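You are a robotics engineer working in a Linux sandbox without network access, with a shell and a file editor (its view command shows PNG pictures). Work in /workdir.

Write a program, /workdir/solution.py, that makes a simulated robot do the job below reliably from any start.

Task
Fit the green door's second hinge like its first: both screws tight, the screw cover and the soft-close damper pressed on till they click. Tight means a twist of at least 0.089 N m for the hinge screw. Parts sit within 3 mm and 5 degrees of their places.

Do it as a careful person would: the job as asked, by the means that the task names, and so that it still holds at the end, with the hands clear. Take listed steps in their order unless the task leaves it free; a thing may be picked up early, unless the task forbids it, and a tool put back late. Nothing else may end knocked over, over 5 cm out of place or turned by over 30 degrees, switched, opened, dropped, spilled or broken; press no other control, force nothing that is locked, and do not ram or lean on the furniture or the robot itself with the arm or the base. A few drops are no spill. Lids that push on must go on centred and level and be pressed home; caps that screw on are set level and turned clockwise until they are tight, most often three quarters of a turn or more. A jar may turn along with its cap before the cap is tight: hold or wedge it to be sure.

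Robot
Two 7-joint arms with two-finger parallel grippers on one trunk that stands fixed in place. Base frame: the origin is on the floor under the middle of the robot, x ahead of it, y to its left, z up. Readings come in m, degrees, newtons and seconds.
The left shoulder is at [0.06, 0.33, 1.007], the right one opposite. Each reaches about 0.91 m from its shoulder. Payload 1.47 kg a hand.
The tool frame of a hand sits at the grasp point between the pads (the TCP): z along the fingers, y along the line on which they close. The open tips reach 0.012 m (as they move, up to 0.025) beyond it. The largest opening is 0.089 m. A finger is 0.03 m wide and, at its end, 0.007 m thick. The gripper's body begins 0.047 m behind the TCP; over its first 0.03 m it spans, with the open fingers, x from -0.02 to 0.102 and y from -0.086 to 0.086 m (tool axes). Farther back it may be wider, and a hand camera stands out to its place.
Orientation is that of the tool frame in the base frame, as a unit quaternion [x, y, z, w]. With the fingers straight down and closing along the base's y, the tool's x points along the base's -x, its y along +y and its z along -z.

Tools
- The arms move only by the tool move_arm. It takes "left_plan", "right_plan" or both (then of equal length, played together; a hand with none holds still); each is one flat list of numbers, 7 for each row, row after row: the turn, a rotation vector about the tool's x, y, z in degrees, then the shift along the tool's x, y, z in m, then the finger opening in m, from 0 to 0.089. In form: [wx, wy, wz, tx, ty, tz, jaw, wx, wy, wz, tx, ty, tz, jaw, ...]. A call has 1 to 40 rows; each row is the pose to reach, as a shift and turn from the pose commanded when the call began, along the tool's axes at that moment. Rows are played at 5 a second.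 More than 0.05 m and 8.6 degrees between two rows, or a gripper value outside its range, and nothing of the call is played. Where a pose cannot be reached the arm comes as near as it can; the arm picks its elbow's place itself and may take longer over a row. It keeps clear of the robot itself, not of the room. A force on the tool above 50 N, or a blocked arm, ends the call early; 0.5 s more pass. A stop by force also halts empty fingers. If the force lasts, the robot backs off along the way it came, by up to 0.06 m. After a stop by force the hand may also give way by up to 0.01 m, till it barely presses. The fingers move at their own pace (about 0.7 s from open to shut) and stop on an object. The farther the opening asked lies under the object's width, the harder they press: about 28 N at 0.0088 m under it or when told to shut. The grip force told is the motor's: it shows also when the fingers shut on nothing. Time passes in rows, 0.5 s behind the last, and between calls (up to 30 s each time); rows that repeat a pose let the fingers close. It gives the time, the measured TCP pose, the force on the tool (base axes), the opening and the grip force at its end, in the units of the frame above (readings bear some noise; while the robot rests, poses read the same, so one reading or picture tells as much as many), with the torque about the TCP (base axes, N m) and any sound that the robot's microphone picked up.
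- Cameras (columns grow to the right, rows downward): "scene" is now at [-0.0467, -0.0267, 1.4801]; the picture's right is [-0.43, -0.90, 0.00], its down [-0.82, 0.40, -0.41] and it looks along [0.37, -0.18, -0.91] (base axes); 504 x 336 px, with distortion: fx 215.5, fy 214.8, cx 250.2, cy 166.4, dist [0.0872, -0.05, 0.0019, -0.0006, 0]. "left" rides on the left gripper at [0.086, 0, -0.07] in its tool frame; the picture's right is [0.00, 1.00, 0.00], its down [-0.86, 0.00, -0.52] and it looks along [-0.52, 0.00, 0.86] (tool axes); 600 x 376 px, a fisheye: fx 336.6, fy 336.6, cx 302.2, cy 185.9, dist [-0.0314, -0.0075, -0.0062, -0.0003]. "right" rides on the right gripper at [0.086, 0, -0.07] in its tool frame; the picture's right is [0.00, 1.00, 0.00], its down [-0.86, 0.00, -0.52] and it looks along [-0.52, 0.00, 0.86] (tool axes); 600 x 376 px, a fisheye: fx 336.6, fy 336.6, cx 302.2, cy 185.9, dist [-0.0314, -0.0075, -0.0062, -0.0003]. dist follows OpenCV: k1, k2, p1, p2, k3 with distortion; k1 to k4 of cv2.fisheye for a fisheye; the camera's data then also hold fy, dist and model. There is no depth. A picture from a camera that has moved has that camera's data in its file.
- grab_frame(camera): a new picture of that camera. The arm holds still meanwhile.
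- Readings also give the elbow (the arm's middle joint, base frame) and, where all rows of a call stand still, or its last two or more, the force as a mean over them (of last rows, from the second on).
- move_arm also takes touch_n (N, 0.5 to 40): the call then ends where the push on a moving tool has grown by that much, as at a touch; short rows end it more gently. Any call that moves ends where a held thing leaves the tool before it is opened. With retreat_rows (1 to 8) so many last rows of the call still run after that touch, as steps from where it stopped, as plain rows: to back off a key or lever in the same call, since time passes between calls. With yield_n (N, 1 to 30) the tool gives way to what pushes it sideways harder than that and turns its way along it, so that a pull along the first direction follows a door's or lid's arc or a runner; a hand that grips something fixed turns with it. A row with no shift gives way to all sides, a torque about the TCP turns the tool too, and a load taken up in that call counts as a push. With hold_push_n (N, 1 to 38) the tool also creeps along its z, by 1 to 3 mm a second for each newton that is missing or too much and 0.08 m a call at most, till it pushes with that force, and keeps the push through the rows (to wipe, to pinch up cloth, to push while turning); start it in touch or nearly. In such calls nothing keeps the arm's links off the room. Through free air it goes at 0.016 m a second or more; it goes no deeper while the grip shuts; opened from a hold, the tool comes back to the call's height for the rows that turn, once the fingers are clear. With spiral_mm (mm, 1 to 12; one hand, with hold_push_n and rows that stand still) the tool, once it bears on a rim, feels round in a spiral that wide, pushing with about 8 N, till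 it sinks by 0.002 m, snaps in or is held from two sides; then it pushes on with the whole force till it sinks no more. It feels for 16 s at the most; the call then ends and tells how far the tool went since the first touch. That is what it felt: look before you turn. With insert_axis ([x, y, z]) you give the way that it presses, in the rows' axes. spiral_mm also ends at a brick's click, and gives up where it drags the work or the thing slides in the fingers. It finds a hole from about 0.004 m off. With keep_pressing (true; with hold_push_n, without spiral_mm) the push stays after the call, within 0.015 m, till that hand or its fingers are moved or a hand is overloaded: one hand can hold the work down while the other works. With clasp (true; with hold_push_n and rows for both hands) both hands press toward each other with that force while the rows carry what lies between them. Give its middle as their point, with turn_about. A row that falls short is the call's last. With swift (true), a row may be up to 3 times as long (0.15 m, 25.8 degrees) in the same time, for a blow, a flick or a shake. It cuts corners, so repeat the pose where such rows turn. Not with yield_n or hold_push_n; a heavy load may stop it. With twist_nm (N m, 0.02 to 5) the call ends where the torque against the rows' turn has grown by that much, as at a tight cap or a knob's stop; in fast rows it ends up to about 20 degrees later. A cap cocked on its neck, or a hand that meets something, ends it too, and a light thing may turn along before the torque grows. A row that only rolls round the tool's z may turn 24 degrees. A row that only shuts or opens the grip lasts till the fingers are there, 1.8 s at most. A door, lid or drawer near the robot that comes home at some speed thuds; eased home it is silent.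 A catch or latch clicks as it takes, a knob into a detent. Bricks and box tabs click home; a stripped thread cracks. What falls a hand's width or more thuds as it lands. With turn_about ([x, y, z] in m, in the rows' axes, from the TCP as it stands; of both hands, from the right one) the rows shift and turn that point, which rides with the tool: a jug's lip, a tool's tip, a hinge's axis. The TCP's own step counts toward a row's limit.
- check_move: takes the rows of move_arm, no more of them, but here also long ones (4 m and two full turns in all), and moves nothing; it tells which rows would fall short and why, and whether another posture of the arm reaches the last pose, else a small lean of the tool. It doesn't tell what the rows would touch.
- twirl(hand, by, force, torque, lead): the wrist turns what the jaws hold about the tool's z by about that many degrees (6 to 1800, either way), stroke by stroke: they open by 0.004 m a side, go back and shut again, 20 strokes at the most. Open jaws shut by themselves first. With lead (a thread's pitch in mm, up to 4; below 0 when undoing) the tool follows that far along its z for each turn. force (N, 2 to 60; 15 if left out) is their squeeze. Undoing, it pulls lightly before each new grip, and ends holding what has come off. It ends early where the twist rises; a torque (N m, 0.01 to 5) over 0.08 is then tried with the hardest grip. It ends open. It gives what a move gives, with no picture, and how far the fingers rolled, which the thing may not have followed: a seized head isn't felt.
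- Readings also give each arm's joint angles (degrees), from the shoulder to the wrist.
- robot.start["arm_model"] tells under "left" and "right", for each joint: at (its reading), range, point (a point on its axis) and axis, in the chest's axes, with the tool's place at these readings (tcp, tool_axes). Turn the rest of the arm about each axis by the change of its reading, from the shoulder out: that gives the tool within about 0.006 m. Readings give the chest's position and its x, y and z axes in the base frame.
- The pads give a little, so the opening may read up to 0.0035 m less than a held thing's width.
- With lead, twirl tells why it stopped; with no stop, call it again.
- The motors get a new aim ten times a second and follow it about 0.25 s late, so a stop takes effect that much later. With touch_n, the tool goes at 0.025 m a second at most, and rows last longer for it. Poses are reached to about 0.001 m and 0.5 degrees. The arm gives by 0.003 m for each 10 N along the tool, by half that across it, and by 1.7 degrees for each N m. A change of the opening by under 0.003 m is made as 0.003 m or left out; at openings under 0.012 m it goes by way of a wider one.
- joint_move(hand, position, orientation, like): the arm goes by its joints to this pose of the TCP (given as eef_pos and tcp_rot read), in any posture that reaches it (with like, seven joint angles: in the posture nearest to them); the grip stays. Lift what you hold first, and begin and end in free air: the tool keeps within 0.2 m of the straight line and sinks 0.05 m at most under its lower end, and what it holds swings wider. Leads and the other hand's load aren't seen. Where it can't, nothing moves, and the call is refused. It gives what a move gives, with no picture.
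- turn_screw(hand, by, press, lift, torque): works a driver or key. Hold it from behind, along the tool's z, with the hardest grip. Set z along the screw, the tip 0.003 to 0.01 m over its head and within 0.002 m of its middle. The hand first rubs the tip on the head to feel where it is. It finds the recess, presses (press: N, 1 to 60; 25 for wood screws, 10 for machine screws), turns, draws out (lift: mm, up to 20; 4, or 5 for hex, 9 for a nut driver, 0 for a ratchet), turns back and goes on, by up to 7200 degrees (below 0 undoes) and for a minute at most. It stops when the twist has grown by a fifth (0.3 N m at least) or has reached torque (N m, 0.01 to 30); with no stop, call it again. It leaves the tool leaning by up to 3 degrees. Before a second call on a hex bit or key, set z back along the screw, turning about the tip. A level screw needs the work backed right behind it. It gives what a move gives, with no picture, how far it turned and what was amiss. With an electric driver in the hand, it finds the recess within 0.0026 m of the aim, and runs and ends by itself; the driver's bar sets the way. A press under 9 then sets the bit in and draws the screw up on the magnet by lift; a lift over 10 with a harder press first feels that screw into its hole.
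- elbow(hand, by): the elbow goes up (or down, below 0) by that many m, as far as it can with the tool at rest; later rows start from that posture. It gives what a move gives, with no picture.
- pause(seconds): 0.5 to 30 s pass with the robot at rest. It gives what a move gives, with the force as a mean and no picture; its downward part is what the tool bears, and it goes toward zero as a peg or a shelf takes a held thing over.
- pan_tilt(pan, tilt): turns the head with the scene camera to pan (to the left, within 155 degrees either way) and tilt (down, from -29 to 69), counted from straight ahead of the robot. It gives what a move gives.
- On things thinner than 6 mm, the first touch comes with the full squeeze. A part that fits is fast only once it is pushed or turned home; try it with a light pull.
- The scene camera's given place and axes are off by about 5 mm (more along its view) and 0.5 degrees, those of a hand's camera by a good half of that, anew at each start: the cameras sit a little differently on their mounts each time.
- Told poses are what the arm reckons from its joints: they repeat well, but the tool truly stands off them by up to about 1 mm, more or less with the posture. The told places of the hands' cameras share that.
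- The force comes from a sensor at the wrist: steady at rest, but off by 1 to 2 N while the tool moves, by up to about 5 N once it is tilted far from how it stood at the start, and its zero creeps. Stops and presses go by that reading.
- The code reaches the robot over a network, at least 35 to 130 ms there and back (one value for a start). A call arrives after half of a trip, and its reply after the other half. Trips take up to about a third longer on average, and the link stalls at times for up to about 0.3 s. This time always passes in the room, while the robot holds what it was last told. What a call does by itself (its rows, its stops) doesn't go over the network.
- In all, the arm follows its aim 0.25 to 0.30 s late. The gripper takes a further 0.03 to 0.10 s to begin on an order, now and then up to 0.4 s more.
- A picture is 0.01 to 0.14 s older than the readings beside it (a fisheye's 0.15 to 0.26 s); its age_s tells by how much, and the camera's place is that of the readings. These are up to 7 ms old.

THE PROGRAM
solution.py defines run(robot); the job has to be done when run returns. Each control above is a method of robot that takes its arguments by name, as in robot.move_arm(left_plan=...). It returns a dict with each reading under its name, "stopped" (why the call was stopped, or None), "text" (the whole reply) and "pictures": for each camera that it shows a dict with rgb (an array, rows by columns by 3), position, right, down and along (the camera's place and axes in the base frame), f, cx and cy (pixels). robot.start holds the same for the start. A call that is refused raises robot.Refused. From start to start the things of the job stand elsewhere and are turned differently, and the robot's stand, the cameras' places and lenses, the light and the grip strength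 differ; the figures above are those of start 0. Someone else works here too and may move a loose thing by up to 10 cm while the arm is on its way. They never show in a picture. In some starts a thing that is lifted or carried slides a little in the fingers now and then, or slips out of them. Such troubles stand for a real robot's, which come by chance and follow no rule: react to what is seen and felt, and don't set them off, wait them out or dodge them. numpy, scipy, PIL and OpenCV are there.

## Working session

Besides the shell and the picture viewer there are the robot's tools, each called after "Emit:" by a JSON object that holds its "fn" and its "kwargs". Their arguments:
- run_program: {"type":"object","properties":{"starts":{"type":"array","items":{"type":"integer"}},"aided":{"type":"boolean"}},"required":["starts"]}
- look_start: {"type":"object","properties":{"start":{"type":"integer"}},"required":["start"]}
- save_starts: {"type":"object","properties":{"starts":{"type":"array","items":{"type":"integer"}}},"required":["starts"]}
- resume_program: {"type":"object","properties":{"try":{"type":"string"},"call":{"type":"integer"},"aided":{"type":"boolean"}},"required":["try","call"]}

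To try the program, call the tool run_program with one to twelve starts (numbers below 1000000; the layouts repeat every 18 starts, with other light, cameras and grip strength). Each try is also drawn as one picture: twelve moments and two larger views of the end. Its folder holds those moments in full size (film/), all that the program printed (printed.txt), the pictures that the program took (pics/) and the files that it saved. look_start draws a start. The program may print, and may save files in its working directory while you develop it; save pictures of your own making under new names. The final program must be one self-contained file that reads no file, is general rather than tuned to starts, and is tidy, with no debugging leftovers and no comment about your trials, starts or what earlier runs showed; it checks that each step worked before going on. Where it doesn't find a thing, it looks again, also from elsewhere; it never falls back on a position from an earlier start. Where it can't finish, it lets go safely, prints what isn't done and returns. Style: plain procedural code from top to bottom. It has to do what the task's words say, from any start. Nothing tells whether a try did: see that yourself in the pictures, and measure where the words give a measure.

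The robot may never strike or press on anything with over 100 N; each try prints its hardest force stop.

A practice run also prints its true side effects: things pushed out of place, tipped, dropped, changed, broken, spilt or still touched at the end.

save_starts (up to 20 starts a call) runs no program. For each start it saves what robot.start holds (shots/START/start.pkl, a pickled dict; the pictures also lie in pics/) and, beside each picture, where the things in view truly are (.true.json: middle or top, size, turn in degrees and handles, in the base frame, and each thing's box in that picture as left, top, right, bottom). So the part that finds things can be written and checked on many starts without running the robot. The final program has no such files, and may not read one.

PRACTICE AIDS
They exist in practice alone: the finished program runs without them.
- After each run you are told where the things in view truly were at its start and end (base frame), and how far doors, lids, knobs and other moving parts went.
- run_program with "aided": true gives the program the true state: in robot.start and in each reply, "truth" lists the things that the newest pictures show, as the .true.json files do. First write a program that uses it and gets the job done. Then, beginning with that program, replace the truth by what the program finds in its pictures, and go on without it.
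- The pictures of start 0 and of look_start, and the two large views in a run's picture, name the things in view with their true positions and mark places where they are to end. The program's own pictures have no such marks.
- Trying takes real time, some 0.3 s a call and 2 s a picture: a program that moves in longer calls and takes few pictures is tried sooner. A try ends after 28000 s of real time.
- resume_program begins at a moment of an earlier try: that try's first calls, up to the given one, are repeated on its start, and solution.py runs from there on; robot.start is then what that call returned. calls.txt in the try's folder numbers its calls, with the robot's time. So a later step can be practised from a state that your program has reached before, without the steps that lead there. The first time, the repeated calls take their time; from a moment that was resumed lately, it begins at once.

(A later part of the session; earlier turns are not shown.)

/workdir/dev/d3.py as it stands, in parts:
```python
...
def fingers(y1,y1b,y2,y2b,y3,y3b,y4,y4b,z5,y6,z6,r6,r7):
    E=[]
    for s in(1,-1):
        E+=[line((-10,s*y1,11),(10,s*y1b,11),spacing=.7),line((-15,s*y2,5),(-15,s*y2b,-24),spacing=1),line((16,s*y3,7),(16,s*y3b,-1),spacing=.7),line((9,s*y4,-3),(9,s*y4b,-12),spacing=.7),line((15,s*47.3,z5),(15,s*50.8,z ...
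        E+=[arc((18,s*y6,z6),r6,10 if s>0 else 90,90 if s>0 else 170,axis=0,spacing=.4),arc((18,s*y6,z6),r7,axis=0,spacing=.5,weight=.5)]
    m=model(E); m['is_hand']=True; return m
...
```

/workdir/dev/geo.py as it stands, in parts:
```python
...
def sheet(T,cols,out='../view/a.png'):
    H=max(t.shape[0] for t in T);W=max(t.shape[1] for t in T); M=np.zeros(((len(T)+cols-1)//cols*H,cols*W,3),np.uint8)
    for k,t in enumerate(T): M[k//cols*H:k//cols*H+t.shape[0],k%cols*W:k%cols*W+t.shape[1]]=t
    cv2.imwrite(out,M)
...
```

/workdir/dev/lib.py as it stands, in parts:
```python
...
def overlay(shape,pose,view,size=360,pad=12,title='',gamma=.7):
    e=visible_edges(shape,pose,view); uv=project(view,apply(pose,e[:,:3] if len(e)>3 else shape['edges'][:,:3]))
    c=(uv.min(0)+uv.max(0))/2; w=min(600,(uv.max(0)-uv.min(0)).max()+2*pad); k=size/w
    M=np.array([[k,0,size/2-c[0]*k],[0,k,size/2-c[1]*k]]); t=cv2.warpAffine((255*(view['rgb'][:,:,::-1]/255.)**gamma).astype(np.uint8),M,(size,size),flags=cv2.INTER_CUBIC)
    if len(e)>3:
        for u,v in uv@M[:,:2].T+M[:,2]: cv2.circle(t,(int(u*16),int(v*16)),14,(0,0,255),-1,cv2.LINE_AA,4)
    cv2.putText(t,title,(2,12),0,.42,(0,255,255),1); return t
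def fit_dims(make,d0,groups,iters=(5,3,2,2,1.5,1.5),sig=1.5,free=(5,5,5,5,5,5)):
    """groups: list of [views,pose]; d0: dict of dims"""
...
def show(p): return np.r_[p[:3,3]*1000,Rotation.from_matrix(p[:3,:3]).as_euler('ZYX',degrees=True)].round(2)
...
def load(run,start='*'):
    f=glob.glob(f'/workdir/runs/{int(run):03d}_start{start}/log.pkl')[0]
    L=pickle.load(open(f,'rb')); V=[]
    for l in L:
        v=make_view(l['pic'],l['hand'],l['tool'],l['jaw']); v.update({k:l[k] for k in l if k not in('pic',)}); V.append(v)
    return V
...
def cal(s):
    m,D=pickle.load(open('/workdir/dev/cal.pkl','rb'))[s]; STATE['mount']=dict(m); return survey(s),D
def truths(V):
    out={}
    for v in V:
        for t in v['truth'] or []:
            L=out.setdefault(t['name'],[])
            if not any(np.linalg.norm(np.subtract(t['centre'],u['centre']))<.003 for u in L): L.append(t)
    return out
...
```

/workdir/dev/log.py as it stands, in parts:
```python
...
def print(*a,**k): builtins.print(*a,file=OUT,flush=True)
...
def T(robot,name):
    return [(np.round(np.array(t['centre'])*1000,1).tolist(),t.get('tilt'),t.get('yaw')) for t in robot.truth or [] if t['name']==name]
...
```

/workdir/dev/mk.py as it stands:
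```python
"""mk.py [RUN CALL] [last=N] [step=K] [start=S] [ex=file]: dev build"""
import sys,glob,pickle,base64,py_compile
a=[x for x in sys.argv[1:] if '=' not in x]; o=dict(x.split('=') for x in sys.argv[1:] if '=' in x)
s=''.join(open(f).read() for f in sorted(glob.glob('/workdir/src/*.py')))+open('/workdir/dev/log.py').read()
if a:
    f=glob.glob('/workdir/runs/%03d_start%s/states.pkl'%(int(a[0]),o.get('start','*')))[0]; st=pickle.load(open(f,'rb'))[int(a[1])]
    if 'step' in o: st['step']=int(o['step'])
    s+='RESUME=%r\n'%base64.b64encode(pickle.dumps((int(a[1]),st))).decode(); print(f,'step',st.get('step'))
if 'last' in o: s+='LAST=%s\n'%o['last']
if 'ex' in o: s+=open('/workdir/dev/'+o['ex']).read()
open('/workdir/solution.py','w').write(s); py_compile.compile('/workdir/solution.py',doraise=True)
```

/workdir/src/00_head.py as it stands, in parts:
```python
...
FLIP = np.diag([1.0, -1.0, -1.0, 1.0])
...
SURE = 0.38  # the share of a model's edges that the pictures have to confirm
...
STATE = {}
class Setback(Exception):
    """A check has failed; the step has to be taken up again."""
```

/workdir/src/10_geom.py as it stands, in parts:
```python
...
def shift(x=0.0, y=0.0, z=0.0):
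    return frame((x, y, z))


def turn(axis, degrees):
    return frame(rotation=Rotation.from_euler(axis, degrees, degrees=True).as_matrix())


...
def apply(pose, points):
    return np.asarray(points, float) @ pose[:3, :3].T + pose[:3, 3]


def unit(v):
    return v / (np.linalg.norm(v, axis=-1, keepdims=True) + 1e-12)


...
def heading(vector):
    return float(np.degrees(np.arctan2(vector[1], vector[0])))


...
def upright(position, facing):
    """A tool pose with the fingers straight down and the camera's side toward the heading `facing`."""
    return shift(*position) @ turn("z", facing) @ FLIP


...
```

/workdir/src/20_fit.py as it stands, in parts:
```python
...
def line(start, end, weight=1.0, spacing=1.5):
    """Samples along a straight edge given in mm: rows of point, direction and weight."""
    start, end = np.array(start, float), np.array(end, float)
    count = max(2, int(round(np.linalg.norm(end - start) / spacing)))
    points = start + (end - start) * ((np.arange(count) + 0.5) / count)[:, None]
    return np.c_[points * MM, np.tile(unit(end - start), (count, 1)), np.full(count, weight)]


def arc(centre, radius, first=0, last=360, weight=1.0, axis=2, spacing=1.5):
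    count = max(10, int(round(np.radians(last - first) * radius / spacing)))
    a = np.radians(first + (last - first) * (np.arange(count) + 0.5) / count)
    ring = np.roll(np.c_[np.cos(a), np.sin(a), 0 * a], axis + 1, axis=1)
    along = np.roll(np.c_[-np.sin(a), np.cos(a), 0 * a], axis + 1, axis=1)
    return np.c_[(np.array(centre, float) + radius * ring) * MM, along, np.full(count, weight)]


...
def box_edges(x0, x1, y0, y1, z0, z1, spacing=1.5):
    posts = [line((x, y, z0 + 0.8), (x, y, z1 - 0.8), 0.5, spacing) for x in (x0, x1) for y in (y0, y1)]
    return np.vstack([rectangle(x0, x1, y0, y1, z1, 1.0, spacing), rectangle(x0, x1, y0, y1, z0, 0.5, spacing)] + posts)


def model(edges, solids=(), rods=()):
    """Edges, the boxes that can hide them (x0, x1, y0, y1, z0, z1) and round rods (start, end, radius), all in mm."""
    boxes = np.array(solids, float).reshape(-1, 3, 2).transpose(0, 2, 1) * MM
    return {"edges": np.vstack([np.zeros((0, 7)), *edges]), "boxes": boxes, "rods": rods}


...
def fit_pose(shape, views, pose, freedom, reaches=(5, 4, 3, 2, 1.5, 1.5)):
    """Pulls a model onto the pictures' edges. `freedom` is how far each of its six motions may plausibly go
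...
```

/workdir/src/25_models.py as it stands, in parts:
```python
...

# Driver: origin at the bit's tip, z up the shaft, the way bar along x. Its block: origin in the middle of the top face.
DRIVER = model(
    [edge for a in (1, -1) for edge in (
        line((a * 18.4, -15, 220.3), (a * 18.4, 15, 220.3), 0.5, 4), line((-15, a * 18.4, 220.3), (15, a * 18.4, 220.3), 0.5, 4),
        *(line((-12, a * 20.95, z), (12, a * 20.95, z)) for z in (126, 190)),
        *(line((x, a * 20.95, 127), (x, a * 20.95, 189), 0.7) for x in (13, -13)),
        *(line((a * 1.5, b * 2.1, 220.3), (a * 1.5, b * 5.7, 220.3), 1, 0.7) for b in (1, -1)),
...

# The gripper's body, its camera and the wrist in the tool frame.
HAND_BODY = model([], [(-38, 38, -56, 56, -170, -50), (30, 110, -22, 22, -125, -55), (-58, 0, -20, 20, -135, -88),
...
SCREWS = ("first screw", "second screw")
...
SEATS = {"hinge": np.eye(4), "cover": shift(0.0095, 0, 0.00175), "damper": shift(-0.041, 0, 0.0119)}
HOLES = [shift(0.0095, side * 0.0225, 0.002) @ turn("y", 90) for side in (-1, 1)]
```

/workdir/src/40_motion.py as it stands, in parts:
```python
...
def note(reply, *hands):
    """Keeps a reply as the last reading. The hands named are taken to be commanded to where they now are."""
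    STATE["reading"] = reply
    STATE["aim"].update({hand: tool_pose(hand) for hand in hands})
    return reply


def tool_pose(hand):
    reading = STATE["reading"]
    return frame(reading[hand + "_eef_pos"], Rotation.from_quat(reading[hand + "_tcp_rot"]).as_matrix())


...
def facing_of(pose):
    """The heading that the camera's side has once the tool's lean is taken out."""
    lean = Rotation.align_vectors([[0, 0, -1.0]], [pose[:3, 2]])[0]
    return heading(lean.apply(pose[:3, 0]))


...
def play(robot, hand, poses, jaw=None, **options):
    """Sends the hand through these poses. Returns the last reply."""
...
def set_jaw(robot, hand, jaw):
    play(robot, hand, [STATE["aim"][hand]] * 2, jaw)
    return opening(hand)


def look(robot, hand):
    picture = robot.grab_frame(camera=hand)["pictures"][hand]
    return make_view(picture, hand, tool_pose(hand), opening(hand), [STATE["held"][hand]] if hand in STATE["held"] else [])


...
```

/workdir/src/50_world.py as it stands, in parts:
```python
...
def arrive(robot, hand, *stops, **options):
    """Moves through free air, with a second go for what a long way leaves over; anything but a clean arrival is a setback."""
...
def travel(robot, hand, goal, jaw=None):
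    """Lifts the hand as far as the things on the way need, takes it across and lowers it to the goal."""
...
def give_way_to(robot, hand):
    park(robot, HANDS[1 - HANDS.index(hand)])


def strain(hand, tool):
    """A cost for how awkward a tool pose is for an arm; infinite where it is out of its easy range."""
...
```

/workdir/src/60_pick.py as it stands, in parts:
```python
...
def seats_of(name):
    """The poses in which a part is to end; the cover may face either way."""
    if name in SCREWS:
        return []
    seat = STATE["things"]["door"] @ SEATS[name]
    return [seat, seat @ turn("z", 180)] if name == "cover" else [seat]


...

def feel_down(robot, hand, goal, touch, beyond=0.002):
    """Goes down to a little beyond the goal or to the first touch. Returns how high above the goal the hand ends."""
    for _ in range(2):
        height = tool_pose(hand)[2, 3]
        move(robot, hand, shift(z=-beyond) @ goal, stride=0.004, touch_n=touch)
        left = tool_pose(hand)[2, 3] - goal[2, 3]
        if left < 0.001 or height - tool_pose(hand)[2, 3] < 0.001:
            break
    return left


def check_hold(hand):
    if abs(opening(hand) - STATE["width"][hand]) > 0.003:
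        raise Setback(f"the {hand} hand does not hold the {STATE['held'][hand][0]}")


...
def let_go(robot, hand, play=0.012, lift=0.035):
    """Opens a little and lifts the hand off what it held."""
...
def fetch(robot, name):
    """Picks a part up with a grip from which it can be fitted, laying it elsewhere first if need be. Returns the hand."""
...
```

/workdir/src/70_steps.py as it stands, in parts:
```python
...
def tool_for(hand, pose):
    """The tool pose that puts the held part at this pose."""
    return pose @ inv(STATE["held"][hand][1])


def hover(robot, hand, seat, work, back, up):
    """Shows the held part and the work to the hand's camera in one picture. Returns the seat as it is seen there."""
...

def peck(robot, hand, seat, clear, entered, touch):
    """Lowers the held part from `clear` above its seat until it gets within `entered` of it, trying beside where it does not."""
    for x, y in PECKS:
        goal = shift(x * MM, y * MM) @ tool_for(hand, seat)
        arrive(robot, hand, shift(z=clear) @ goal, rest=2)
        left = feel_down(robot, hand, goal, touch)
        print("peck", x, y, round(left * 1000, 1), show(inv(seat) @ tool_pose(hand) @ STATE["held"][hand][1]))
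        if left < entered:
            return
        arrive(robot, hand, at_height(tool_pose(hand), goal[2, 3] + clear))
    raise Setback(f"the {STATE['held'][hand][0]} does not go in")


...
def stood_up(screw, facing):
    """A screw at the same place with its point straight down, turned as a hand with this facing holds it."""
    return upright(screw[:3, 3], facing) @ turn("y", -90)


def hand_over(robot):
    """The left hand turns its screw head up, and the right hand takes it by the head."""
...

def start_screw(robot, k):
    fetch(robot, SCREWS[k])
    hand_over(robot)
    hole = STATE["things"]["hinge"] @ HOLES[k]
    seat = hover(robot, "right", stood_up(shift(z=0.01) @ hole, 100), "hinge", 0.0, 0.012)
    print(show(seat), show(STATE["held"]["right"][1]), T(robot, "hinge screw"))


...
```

View /workdir/view/a.png

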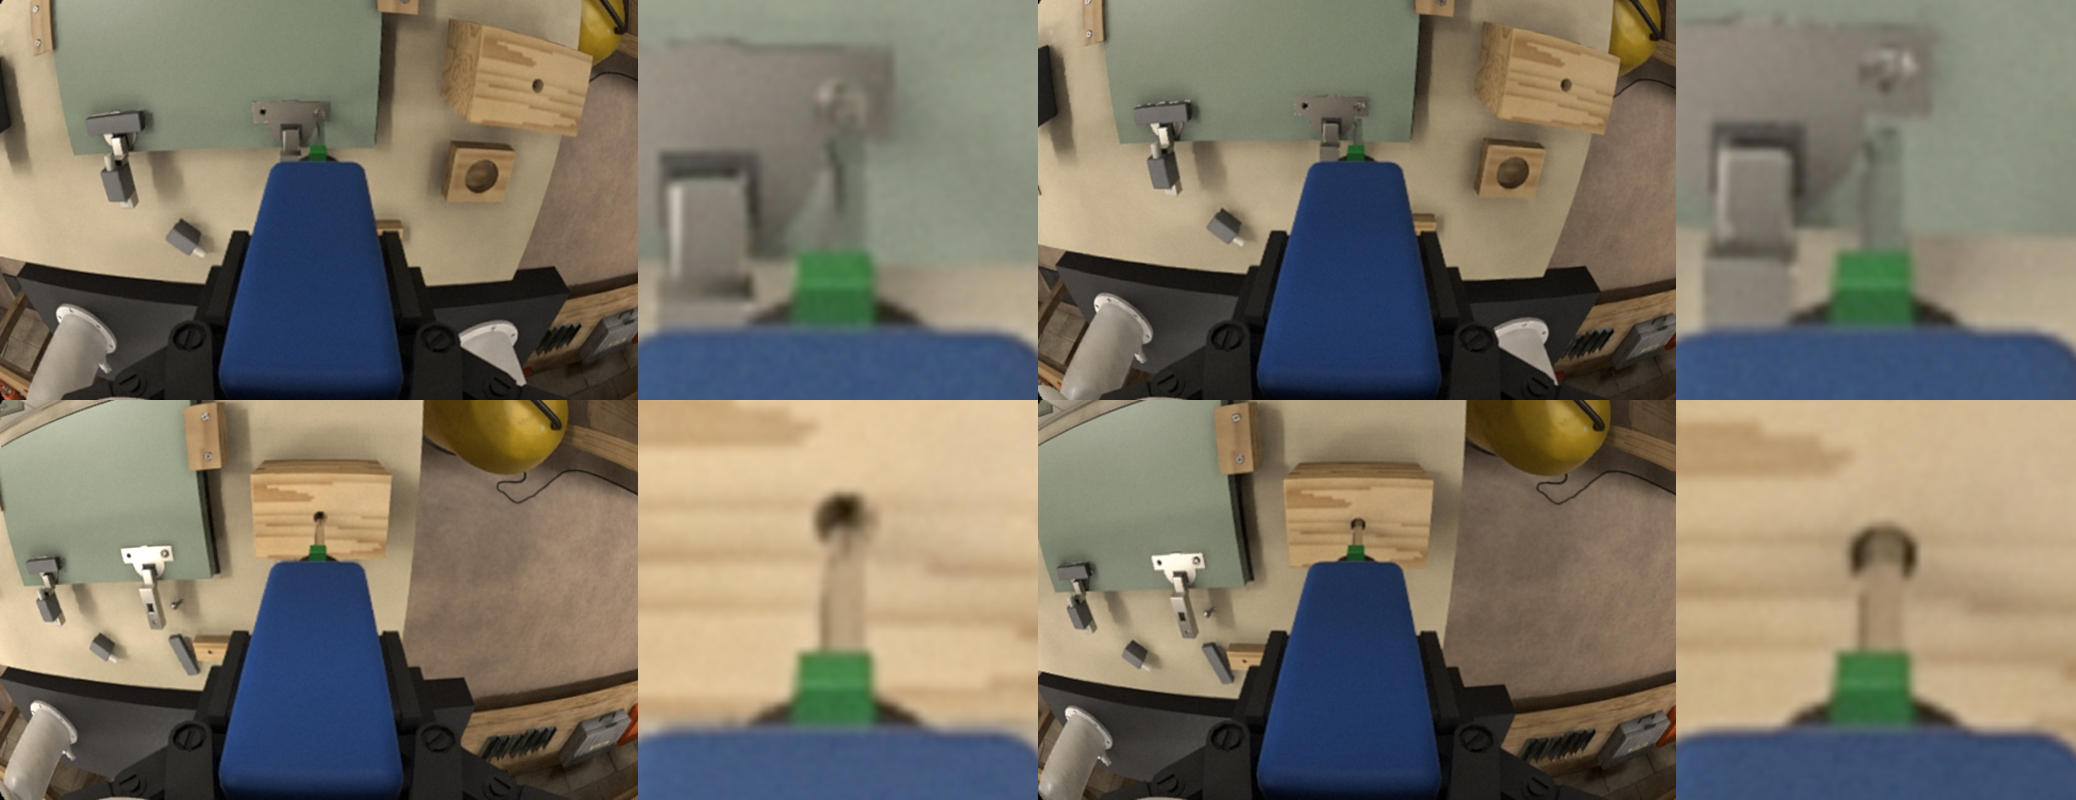

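```bash
cd /workdir/dev; cat > q4.py <<'E'
from lib import *
V=load(24,0); STATE.update(V[12]['state']); D=STATE['things']['driver']; out=[]
for i in(2,3,5,6,7,8,9,20):
    v=V[i]; out.append(overlay(DRIVER,D,v,480,40,str(i)))
sheet(out,4)
E
python3 q4.py
```

```text
(no output)
```

View /workdir/view/a.png

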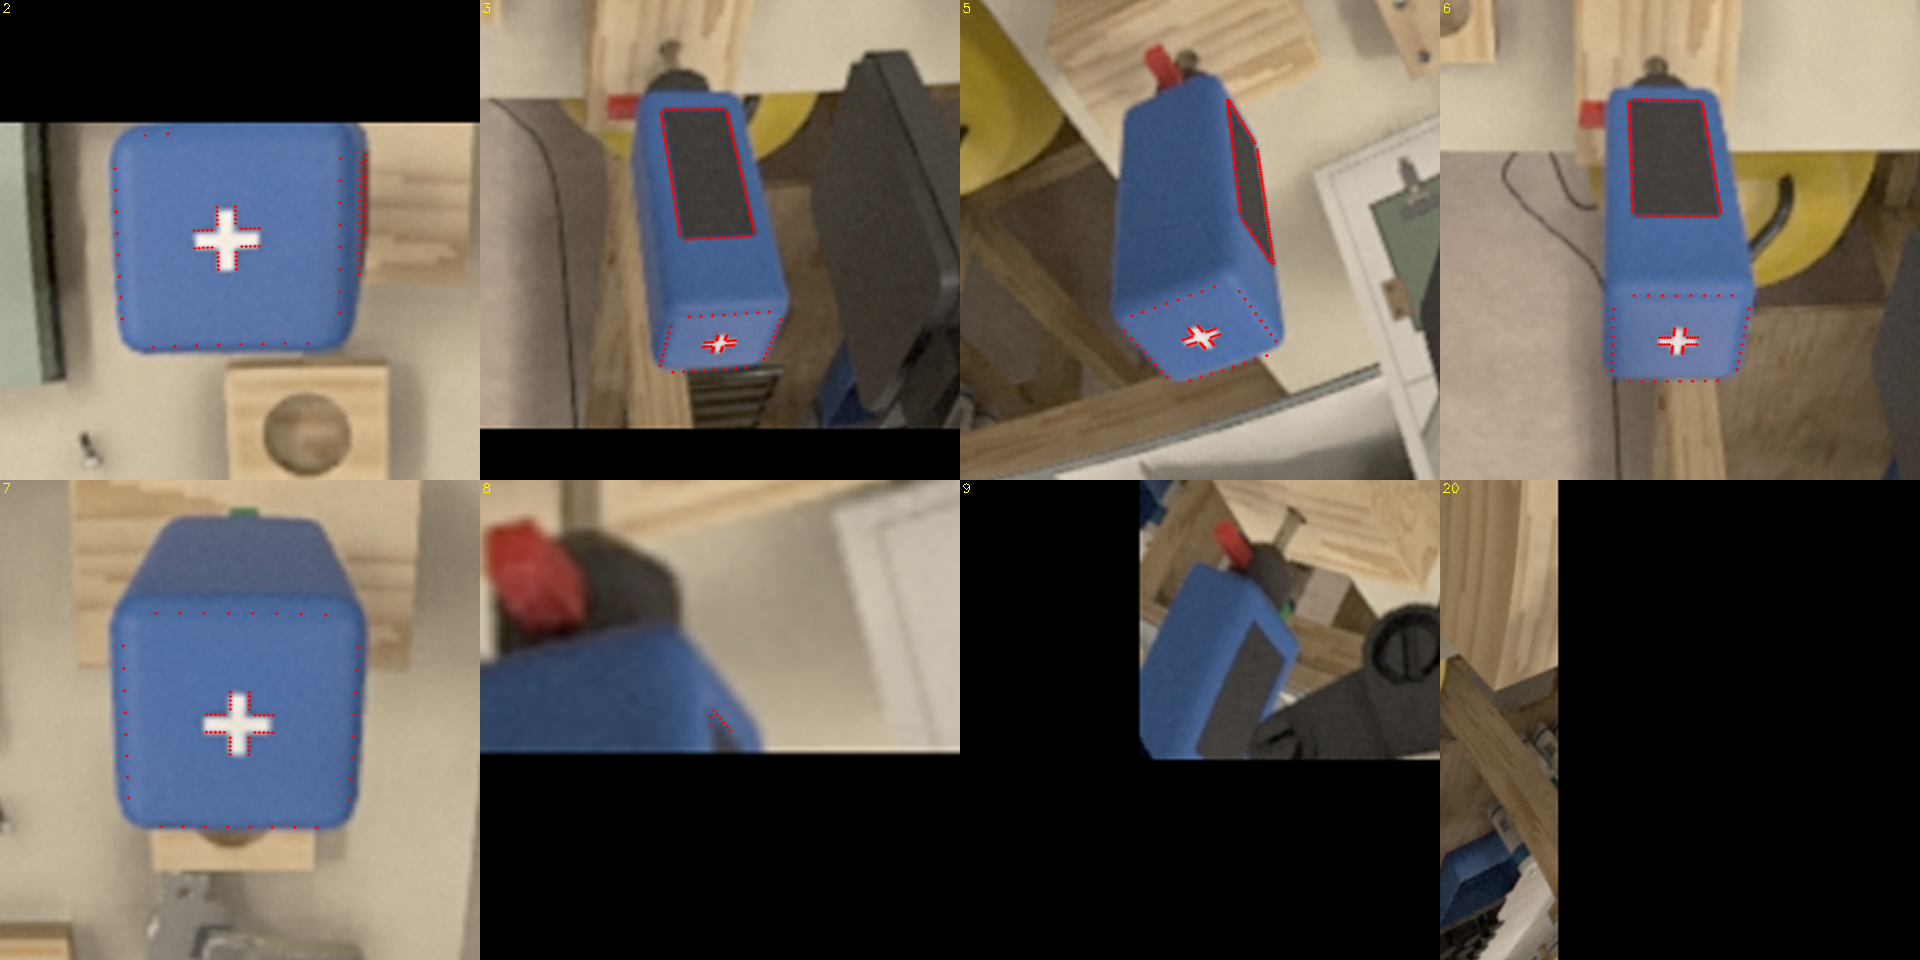

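```bash
cd /workdir/dev; cat > q4.py <<'E'
from lib import *
V=load(24,0); STATE.update(V[12]['state']); D=STATE['things']['driver']; out=[]; STATE['things']={}
def mk(w,r,z0,z1,bx,bw,b0,b1):
    c=w-r
    return model([edge for a in (1, -1) for edge in (
        *(line((-12, a * 20.95, z), (12, a * 20.95, z)) for z in (126, 190)),
        *(line((x, a * 20.95, 127), (x, a * 20.95, 189), 0.7) for x in (13, -13)),
        *(line((a * 1.5, b * 2.1, 220.3), (a * 1.5, b * 5.7, 220.3), 1, 0.7) for b in (1, -1)),
        *(line((b * 2.1, a * 1.5, 220.3), (b * 5.7, a * 1.5, 220.3), 1, 0.7) for b in (1, -1)))]+[box_edges(bx-54,bx,-bw,bw,b0,b1,.7)],
        [(-w,w,-c,c,z0+r,z1-r),(-c,c,-w,w,z0+r,z1-r),(-c,c,-c,c,z0,z1),(-13, 13, -13, 13, 86, 109), (bx-54, bx, -bw, bw, b0, b1), (-3, 3, -3, 3, 0, 86)],
        [((a*c,b*c,116),(a*c,b*c,213),r) for a in(1,-1) for b in(1,-1)]+[((a*c,-14,z),(a*c,14,z),r) for a in(1,-1) for z in(z0+r,z1-r)]+[((-14,a*c,z),(14,a*c,z),r) for a in(1,-1) for z in(z0+r,z1-r)])
d=dict(w=20.7,r=5,z0=109,z1=220.2,bx=22,bw=4,b0=98,b1=106)
G=[[[V[i] for i in(2,3,5,6,7,9)],D]]
for r,i in((21,0),(21,2),(22,0)):
    v=load(r,0)[i]; v['jaw']=.041; G.append([[v],v['tool']@shift(z=.181)@FLIP])
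H=fit_dims(mk,d,G,iters=(6,4,3,2,2,1.5,1.5),sig=2,free=(1,1,1,.5,.5,1))
print(show(G[0][1]))
for (v,),q in G[1:]: print(show(inv(v['tool']@shift(z=.181)@FLIP)@q),show(q)); out.append(overlay(H,q,v,480,10))
out+=[overlay(H,G[0][1],V[i],480,10) for i in (3,5,6,7,9)]
sheet(out,4)
E
python3 q4.py
```

```text
{'w': 20.88, 'r': 6.97, 'z0': 111.64, 'z1': 221.36, 'bx': 23.72, 'bw': 3.96, 'b0': 98.51, 'b1': 106.68} med 0.33266321960316936
[ 470.09 -235.96  745.2    -0.69   -0.34   -0.15]
[-0.15 -1.07 -0.2   1.33  0.2  -0.34] [423.06 -77.75 779.6    1.56   0.53  -0.1 ]
[ 0.16 -1.15 -0.26  0.95  0.05 -0.4 ] [423.89 -77.36 796.14   2.32  -0.2    0.28]
[ 0.03 -0.97 -0.34  0.74  0.11 -0.34] [ 469.92 -234.7   816.16   -0.18    0.11   -0.22]
```

View /workdir/view/a.png

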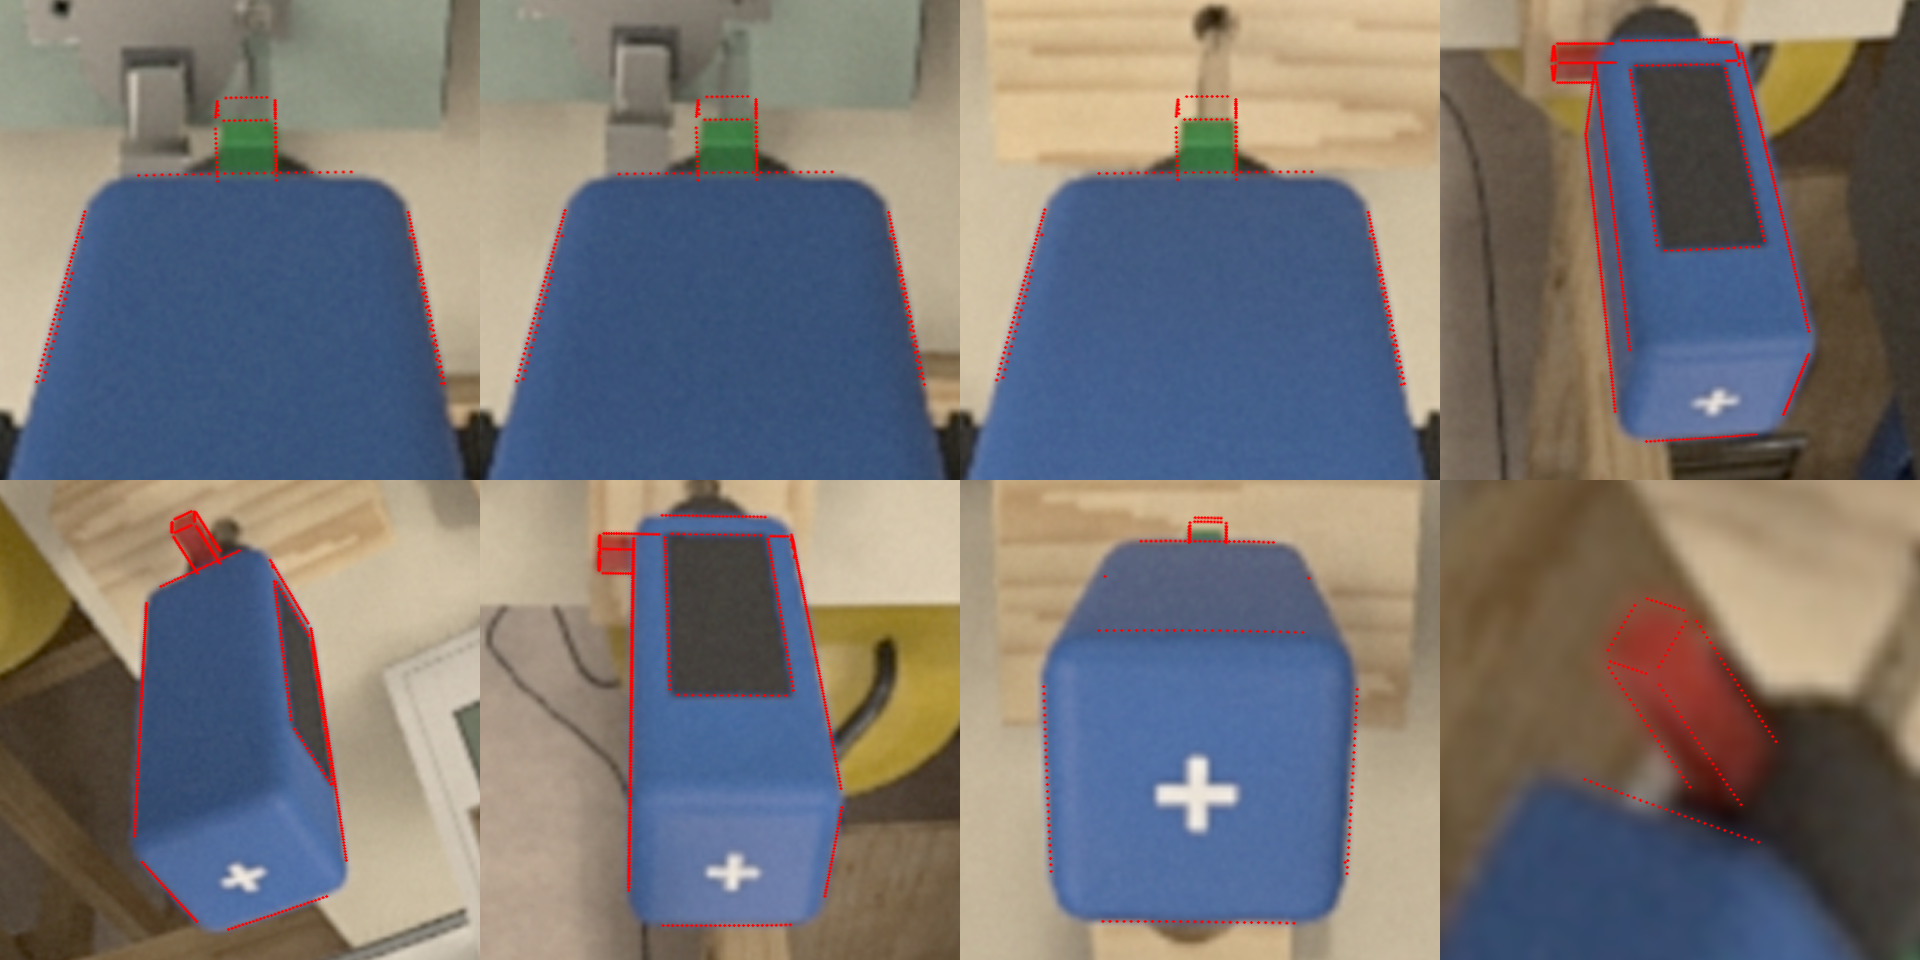

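```bash
cd /workdir/dev; sed -i 's/def mk(w,r,z0,z1,bx,bw,b0,b1):/def mk(w,r,z0,z1,bx,bw,b0,b1,bl):/; s/bx-54/bl/g; s/220\.3/z1+.3/g; s/^d=dict.*/d=dict(w=20.5,r=6,z0=111,z1=220,bx=21,bw=3.5,b0=99,b1=106,bl=-31)/; s/iters=(6,4,3,2,2,1.5,1.5)/iters=(3,3,2,2,1.5,1.5)/' q4.py; python3 q4.py
```

```text
{'w': 20.79, 'r': 5.99, 'z0': 111.98, 'z1': 220.8, 'bx': 20.13, 'bw': 3.83, 'b0': 97.94, 'b1': 107.0, 'bl': -31.01} med 0.32151012530330814
[ 470.32 -236.1   745.12   -0.82   -0.43   -0.17]
[-0.22 -0.99 -0.97  0.33 -0.01 -0.38] [422.99 -77.67 778.83   0.56   0.33  -0.14]
[ 0.22 -1.23 -0.87  0.58 -0.19 -0.46] [423.95 -77.43 795.53   1.95  -0.43   0.22]
[-0.07 -0.95 -1.01  0.2  -0.07 -0.37] [ 469.82 -234.69  815.49   -0.72   -0.07   -0.25]
```

View /workdir/view/a.png

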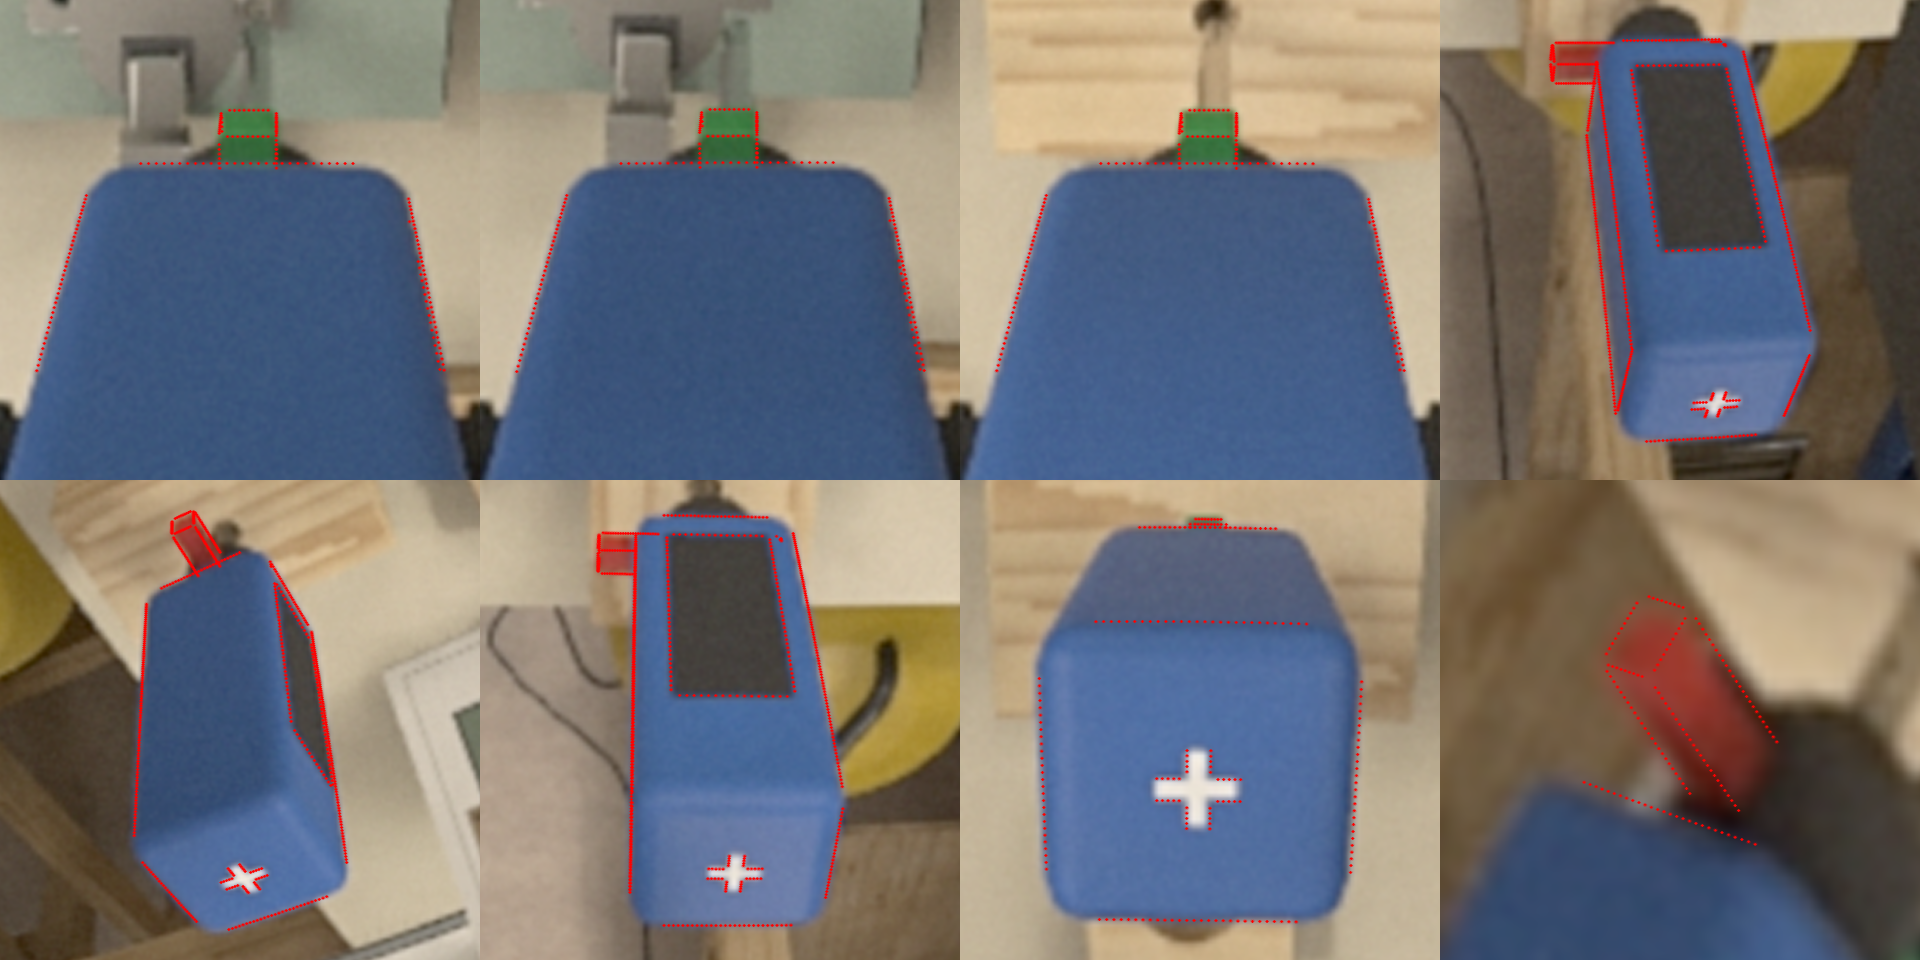

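```bash
cd /workdir/dev; python3 -c "
from lib import *
for s in (0,1,2,6,8,12):
    V,D=cal(s); t=truths(V)
    for n in ('hinge leaflet','label feeder'):
        if n in t: u=t[n][0]; print(s,n,((np.array(u['centre'])-D[:3,3])*1000).round(),{k:v for k,v in u.items() if k not in('name','centre','box')})
print(t.keys())
"
```

```text
0 hinge leaflet [294.  40. 112.] {'size': [0.42, 0.193, 0.265], 'yaw': -90.0, 'tilt': 0, 'foot_top_z': [0.74, 1.005]}
0 label feeder [ 58. 390.   9.] {'size': [0.08, 0.103, 0.06], 'yaw': -90.0, 'tilt': 0, 'foot_top_z': [0.74, 0.8]}
1 hinge leaflet [294.  40. 112.] {'size': [0.42, 0.193, 0.265], 'yaw': -90.0, 'tilt': 0, 'foot_top_z': [0.74, 1.005]}
1 label feeder [ 58. 390.   9.] {'size': [0.08, 0.103, 0.06], 'yaw': -90.0, 'tilt': 0, 'foot_top_z': [0.74, 0.8]}
2 hinge leaflet [294.  41. 111.] {'size': [0.42, 0.193, 0.265], 'yaw': -90.0, 'tilt': 0, 'foot_top_z': [0.74, 1.005]}
2 label feeder [ 59. 391.   8.] {'size': [0.08, 0.103, 0.06], 'yaw': -90.0, 'tilt': 0, 'foot_top_z': [0.74, 0.8]}
6 hinge leaflet [290.  89. 112.] {'size': [0.42, 0.193, 0.265], 'yaw': -91.0, 'tilt': 0, 'foot_top_z': [0.74, 1.005]}
6 label feeder [ 59. 390.   9.] {'size': [0.08, 0.103, 0.06], 'yaw': -90.0, 'tilt': 0, 'foot_top_z': [0.74, 0.8]}
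8 hinge leaflet [295.  41. 111.] {'size': [0.42, 0.193, 0.265], 'yaw': -90.0, 'tilt': 0, 'foot_top_z': [0.74, 1.005]}
8 label feeder [ 60. 391.   8.] {'size': [0.08, 0.103, 0.06], 'yaw': -90.0, 'tilt': 0, 'foot_top_z': [0.74, 0.8]}
12 hinge leaflet [291.  10. 111.] {'size': [0.42, 0.193, 0.265], 'yaw': -92.0, 'tilt': 0, 'foot_top_z': [0.74, 1.005]}
12 label feeder [ 59. 390.   8.] {'size': [0.08, 0.103, 0.06], 'yaw': -90.0, 'tilt': 0, 'foot_top_z': [0.74, 0.8]}
dict_keys(['loose cup hinge', 'hinge screw', 'hinge screw cover', 'soft-close damper', 'electric cross screwdriver', 'way bar (green end pushed in: it drives in; red: o', 'electric cross screwdriver shaft', 'tool block', 'handover box front wall', 'handover box right front ear', 'handover box', 'handover box right outer wall', 'handover box left front ear', 'handover box right wall top', 'handover box right inner wall', 'hinge leaflet', 'handover label', 'label feeder', 'handover box right back ear', 'handover box right lid wing'])
```

View /workdir/runs/024_start0/film.png

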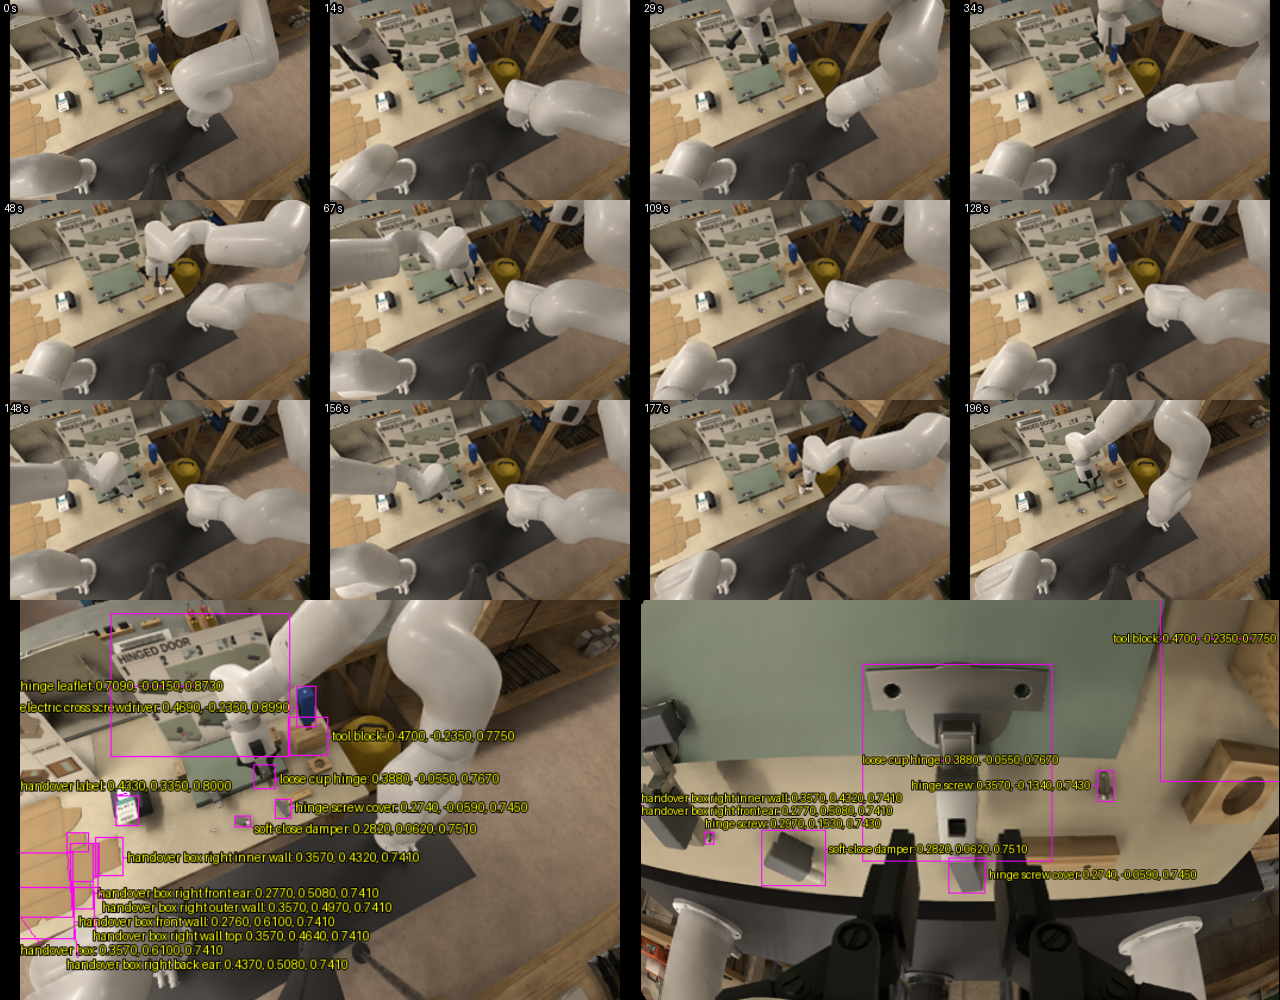

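```bash
cd /workdir; python3 - <<'E'
p='/workdir/src/25_models.py'; s=open(p).read()
a=s.index('# Driver: origin'); b=s.index('# The gripper\'s body')
s=s[:a]+'''# Driver: origin at the bit's tip, z up the shaft, the way bar along x with its red end out at -x.
DRIVER = model(
    [box_edges(-31, 20.2, -3.8, 3.8, 98, 107, spacing=0.7)] + [edge for a in (1, -1) for edge in (
        *(line((-12, a * 20.95, z), (12, a * 20.95, z)) for z in (126, 190)),
        *(line((x, a * 20.95, 127), (x, a * 20.95, 189), 0.7) for x in (13, -13)),
        *(line((a * 1.5, b * 2.1, 220.7), (a * 1.5, b * 5.7, 220.7), 1, 0.7) for b in (1, -1)),
        *(line((b * 2.1, a * 1.5, 220.7), (b * 5.7, a * 1.5, 220.7), 1, 0.7) for b in (1, -1)))],
    [(-20.75, 20.75, -15, 15, 118, 214.5), (-15, 15, -20.75, 20.75, 118, 214.5), (-19, 19, -19, 19, 114, 218.5),
     (-15, 15, -15, 15, 112, 220.5), (-13, 13, -13, 13, 86, 112), (-31, 20.2, -3.8, 3.8, 98, 107), (-3, 3, -3, 3, 0, 86)],
    [rod for a in (14.75, -14.75) for b, z in ((14.75, 118.3), (-14.75, 214.5)) for rod in (
        ((a, b, 118), (a, b, 213), 6), ((a, -14, z), (a, 14, z), 6), ((-14, a, z), (14, a, z), 6))])

# The driver's block: origin in the middle of the top face.
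TOOL_BLOCK = model([box_edges(-35, 35, -52.5, 52.5, -70, 0, spacing=3), arc((0, 0, 0), 4.2, weight=2, spacing=1)],
                   [(-35, 35, -52.5, 52.5, -70, 0)])

# Room to keep off, in the door's axes: the leaflet that leans behind the door and the label feeder beside it.
KEEP_OFF = model([], [(x, 400, -210, 310, -22, z) for x, z in ((185, 45), (235, 105), (280, 170), (325, 245))]
                 + [(-22, 112, 348, 432, -22, 42)])

'''+s[b:]
open(p,'w').write(s)
p='/workdir/src/70_steps.py'; s=open(p).read()
a=s.index('def start_screw')
s=s[:a]+'''def is_fast(robot):
    """Takes the started screw by its head again and pulls lightly."""
    if abs(set_jaw(robot, "right", 0.0) - 0.009) > 0.002:
        raise Setback("the screw has left the fingers")
    before, start = STATE["reading"]["right_force"][2], STATE["aim"]["right"]
    pull = before - play(robot, "right", [shift(z=0.0018) @ start] * 3)["right_force"][2]
    print("pull", pull)
    play(robot, "right", [start] * 2)
    return pull > 2.0


def start_screw(robot, k):
    """Stands a screw in its hole and gives it the first turns with the fingers."""
    name, hole = SCREWS[k], STATE["things"]["hinge"] @ HOLES[k]
    fetch(robot, name)
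    hand_over(robot)
    for _ in range(3):
        seat = hover(robot, "right", stood_up(shift(z=0.012) @ hole, 100), "hinge", 0.0, 0.01)
        point = apply(STATE["held"]["right"][1], [0.012, 0, 0])
        STATE["held"]["right"] = (name, shift(*point) @ turn("y", -90) @ shift(x=-0.012))
        flange = shift(*unit((STATE["things"]["hinge"][:3, 3] - seat[:3, 3]) * [0, 1, 0]) * 0.006) @ tool_for("right", seat)
        arrive(robot, "right", shift(z=0.004) @ flange)
        level = feel_down(robot, "right", flange, 1.5, 0.003, 0.001)
        print("flange", level)
        arrive(robot, "right", shift(z=level + 0.003) @ flange)
        peck(robot, "right", shift(z=level - 0.003) @ seat, 0.0055, 0.0017, 1.5, 0.001)
        play(robot, "right", [STATE["aim"]["right"]] * 10, hold_push_n=3)
        note(robot.twirl(hand="right", by=540, lead=1.8, force=15), "right")
        if is_fast(robot):
            let_go(robot, "right")
            STATE["things"][name] = stood_up(shift(z=STATE["things"][name][2, 3] - hole[2, 3]) @ hole, 0)
            return
    raise Setback(f"the {name} does not take")


# ---------------------------------------------------------------- the driver

def take_driver(robot):
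    things, grip = STATE["things"], shift(z=0.18) @ FLIP
    give_way_to(robot, "right")
    travel(robot, "right", things["driver"] @ shift(z=0.09) @ grip, 0.07)
    pose, share = fit_pose(DRIVER, [look(robot, "right")], things["driver"], (1, 1, 0.3, 0.2, 0.2, 3))
    print("driver", share, show(pose))
    if share < SURE:
        raise Setback("the driver is not where it was")
    tool = upright(apply(pose, [0, 0, 0.18]), heading(pose[:3, 0]))
    arrive(robot, "right", shift(z=0.075) @ tool)
    if feel_down(robot, "right", tool, 4, 0.0) > 0.003:
        raise Setback("the fingers met something on their way to the driver")
    set_jaw(robot, "right", 0.0)
    del things["driver"]
    STATE["held"]["right"], STATE["width"]["right"] = ("driver", grip), 0.042
    check_hold("right")
    arrive(robot, "right", shift(z=0.08) @ STATE["aim"]["right"], stride=0.01)


def tighten(robot, k):
    things, name = STATE["things"], SCREWS[k]
    head = shift(*things[name][:3, 3] + [0, 0, 0.004]) @ turn("z", facing_of(tool_pose("right")))
    head = hover(robot, "right", head, "hinge", 0.0, 0.025)
    arrive(robot, "right", tool_for("right", shift(z=0.005) @ head), rest=2)
    reply = note(robot.turn_screw(hand="right", by=3600, press=20, lift=4), "right")
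    print(show(tool_pose("right") @ STATE["held"]["right"][1]), show(head), T(robot, "hinge screw"))
    things[name] = stood_up(things["hinge"] @ HOLES[k], 0)
    arrive(robot, "right", shift(z=0.03) @ tool_pose("right"))


def put_driver_back(robot):
    seat = hover(robot, "right", STATE["things"]["tool block"] @ shift(z=-0.064), "tool block", 0.015, 0.08)
    peck(robot, "right", seat, 0.07, 0.004, 4)
    let_go(robot, "right", 0.028, 0.09)


def tighten_screws(robot):
    take_driver(robot)
    for k in range(2):
        tighten(robot, k)
    put_driver_back(robot)


# ---------------------------------------------------------------- the cover and the damper

def press_on(robot, name):
    hand = fetch(robot, name)
    seat = min(seats_of(name), key=lambda seat: strain(hand, tool_for(hand, seat)))
    seat = hover(robot, hand, seat, "hinge", 0.02, 0.025)


STEPS = [("find the things", survey), ("clear the hinge's place", clear_hinge_place), ("seat the hinge", seat_hinge),
         ("start the first screw", lambda robot: start_screw(robot, 0)), ("start the second screw", lambda robot: start_screw(robot, 1)),
         ("tighten the screws", tighten_screws), ("press the cover on", lambda robot: press_on(robot, "cover"))]
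'''
s=s.replace("def peck(robot, hand, seat, clear, entered, touch):","def peck(robot, hand, seat, clear, entered, touch, stride=0.004):")
s=s.replace("left = feel_down(robot, hand, goal, touch)","left = feel_down(robot, hand, goal, touch, stride=stride)")
open(p,'w').write(s)
p='/workdir/src/60_pick.py'; s=open(p).read()
s=s.replace("def feel_down(robot, hand, goal, touch, beyond=0.002):","def feel_down(robot, hand, goal, touch, beyond=0.002, stride=0.004):").replace("@ goal, stride=0.004, touch_n=touch","@ goal, stride=stride, touch_n=touch")
s=s.replace('''    seat = STATE["things"]["door"] @ SEATS[name]''','''    seat = STATE["things"]["hinge" if name != "hinge" and STATE["seated"] else "door"] @ SEATS[name]''')
open(p,'w').write(s)
E
sed -i 's/STATE\["things"\]\["hinge" if name != "hinge" and STATE\["seated"\] else "door"\]/STATE["things"]["door"]/' src/60_pick.py; python3 dev/mk.py 24 72
```

```text
/workdir/runs/024_start0/states.pkl step 3
```

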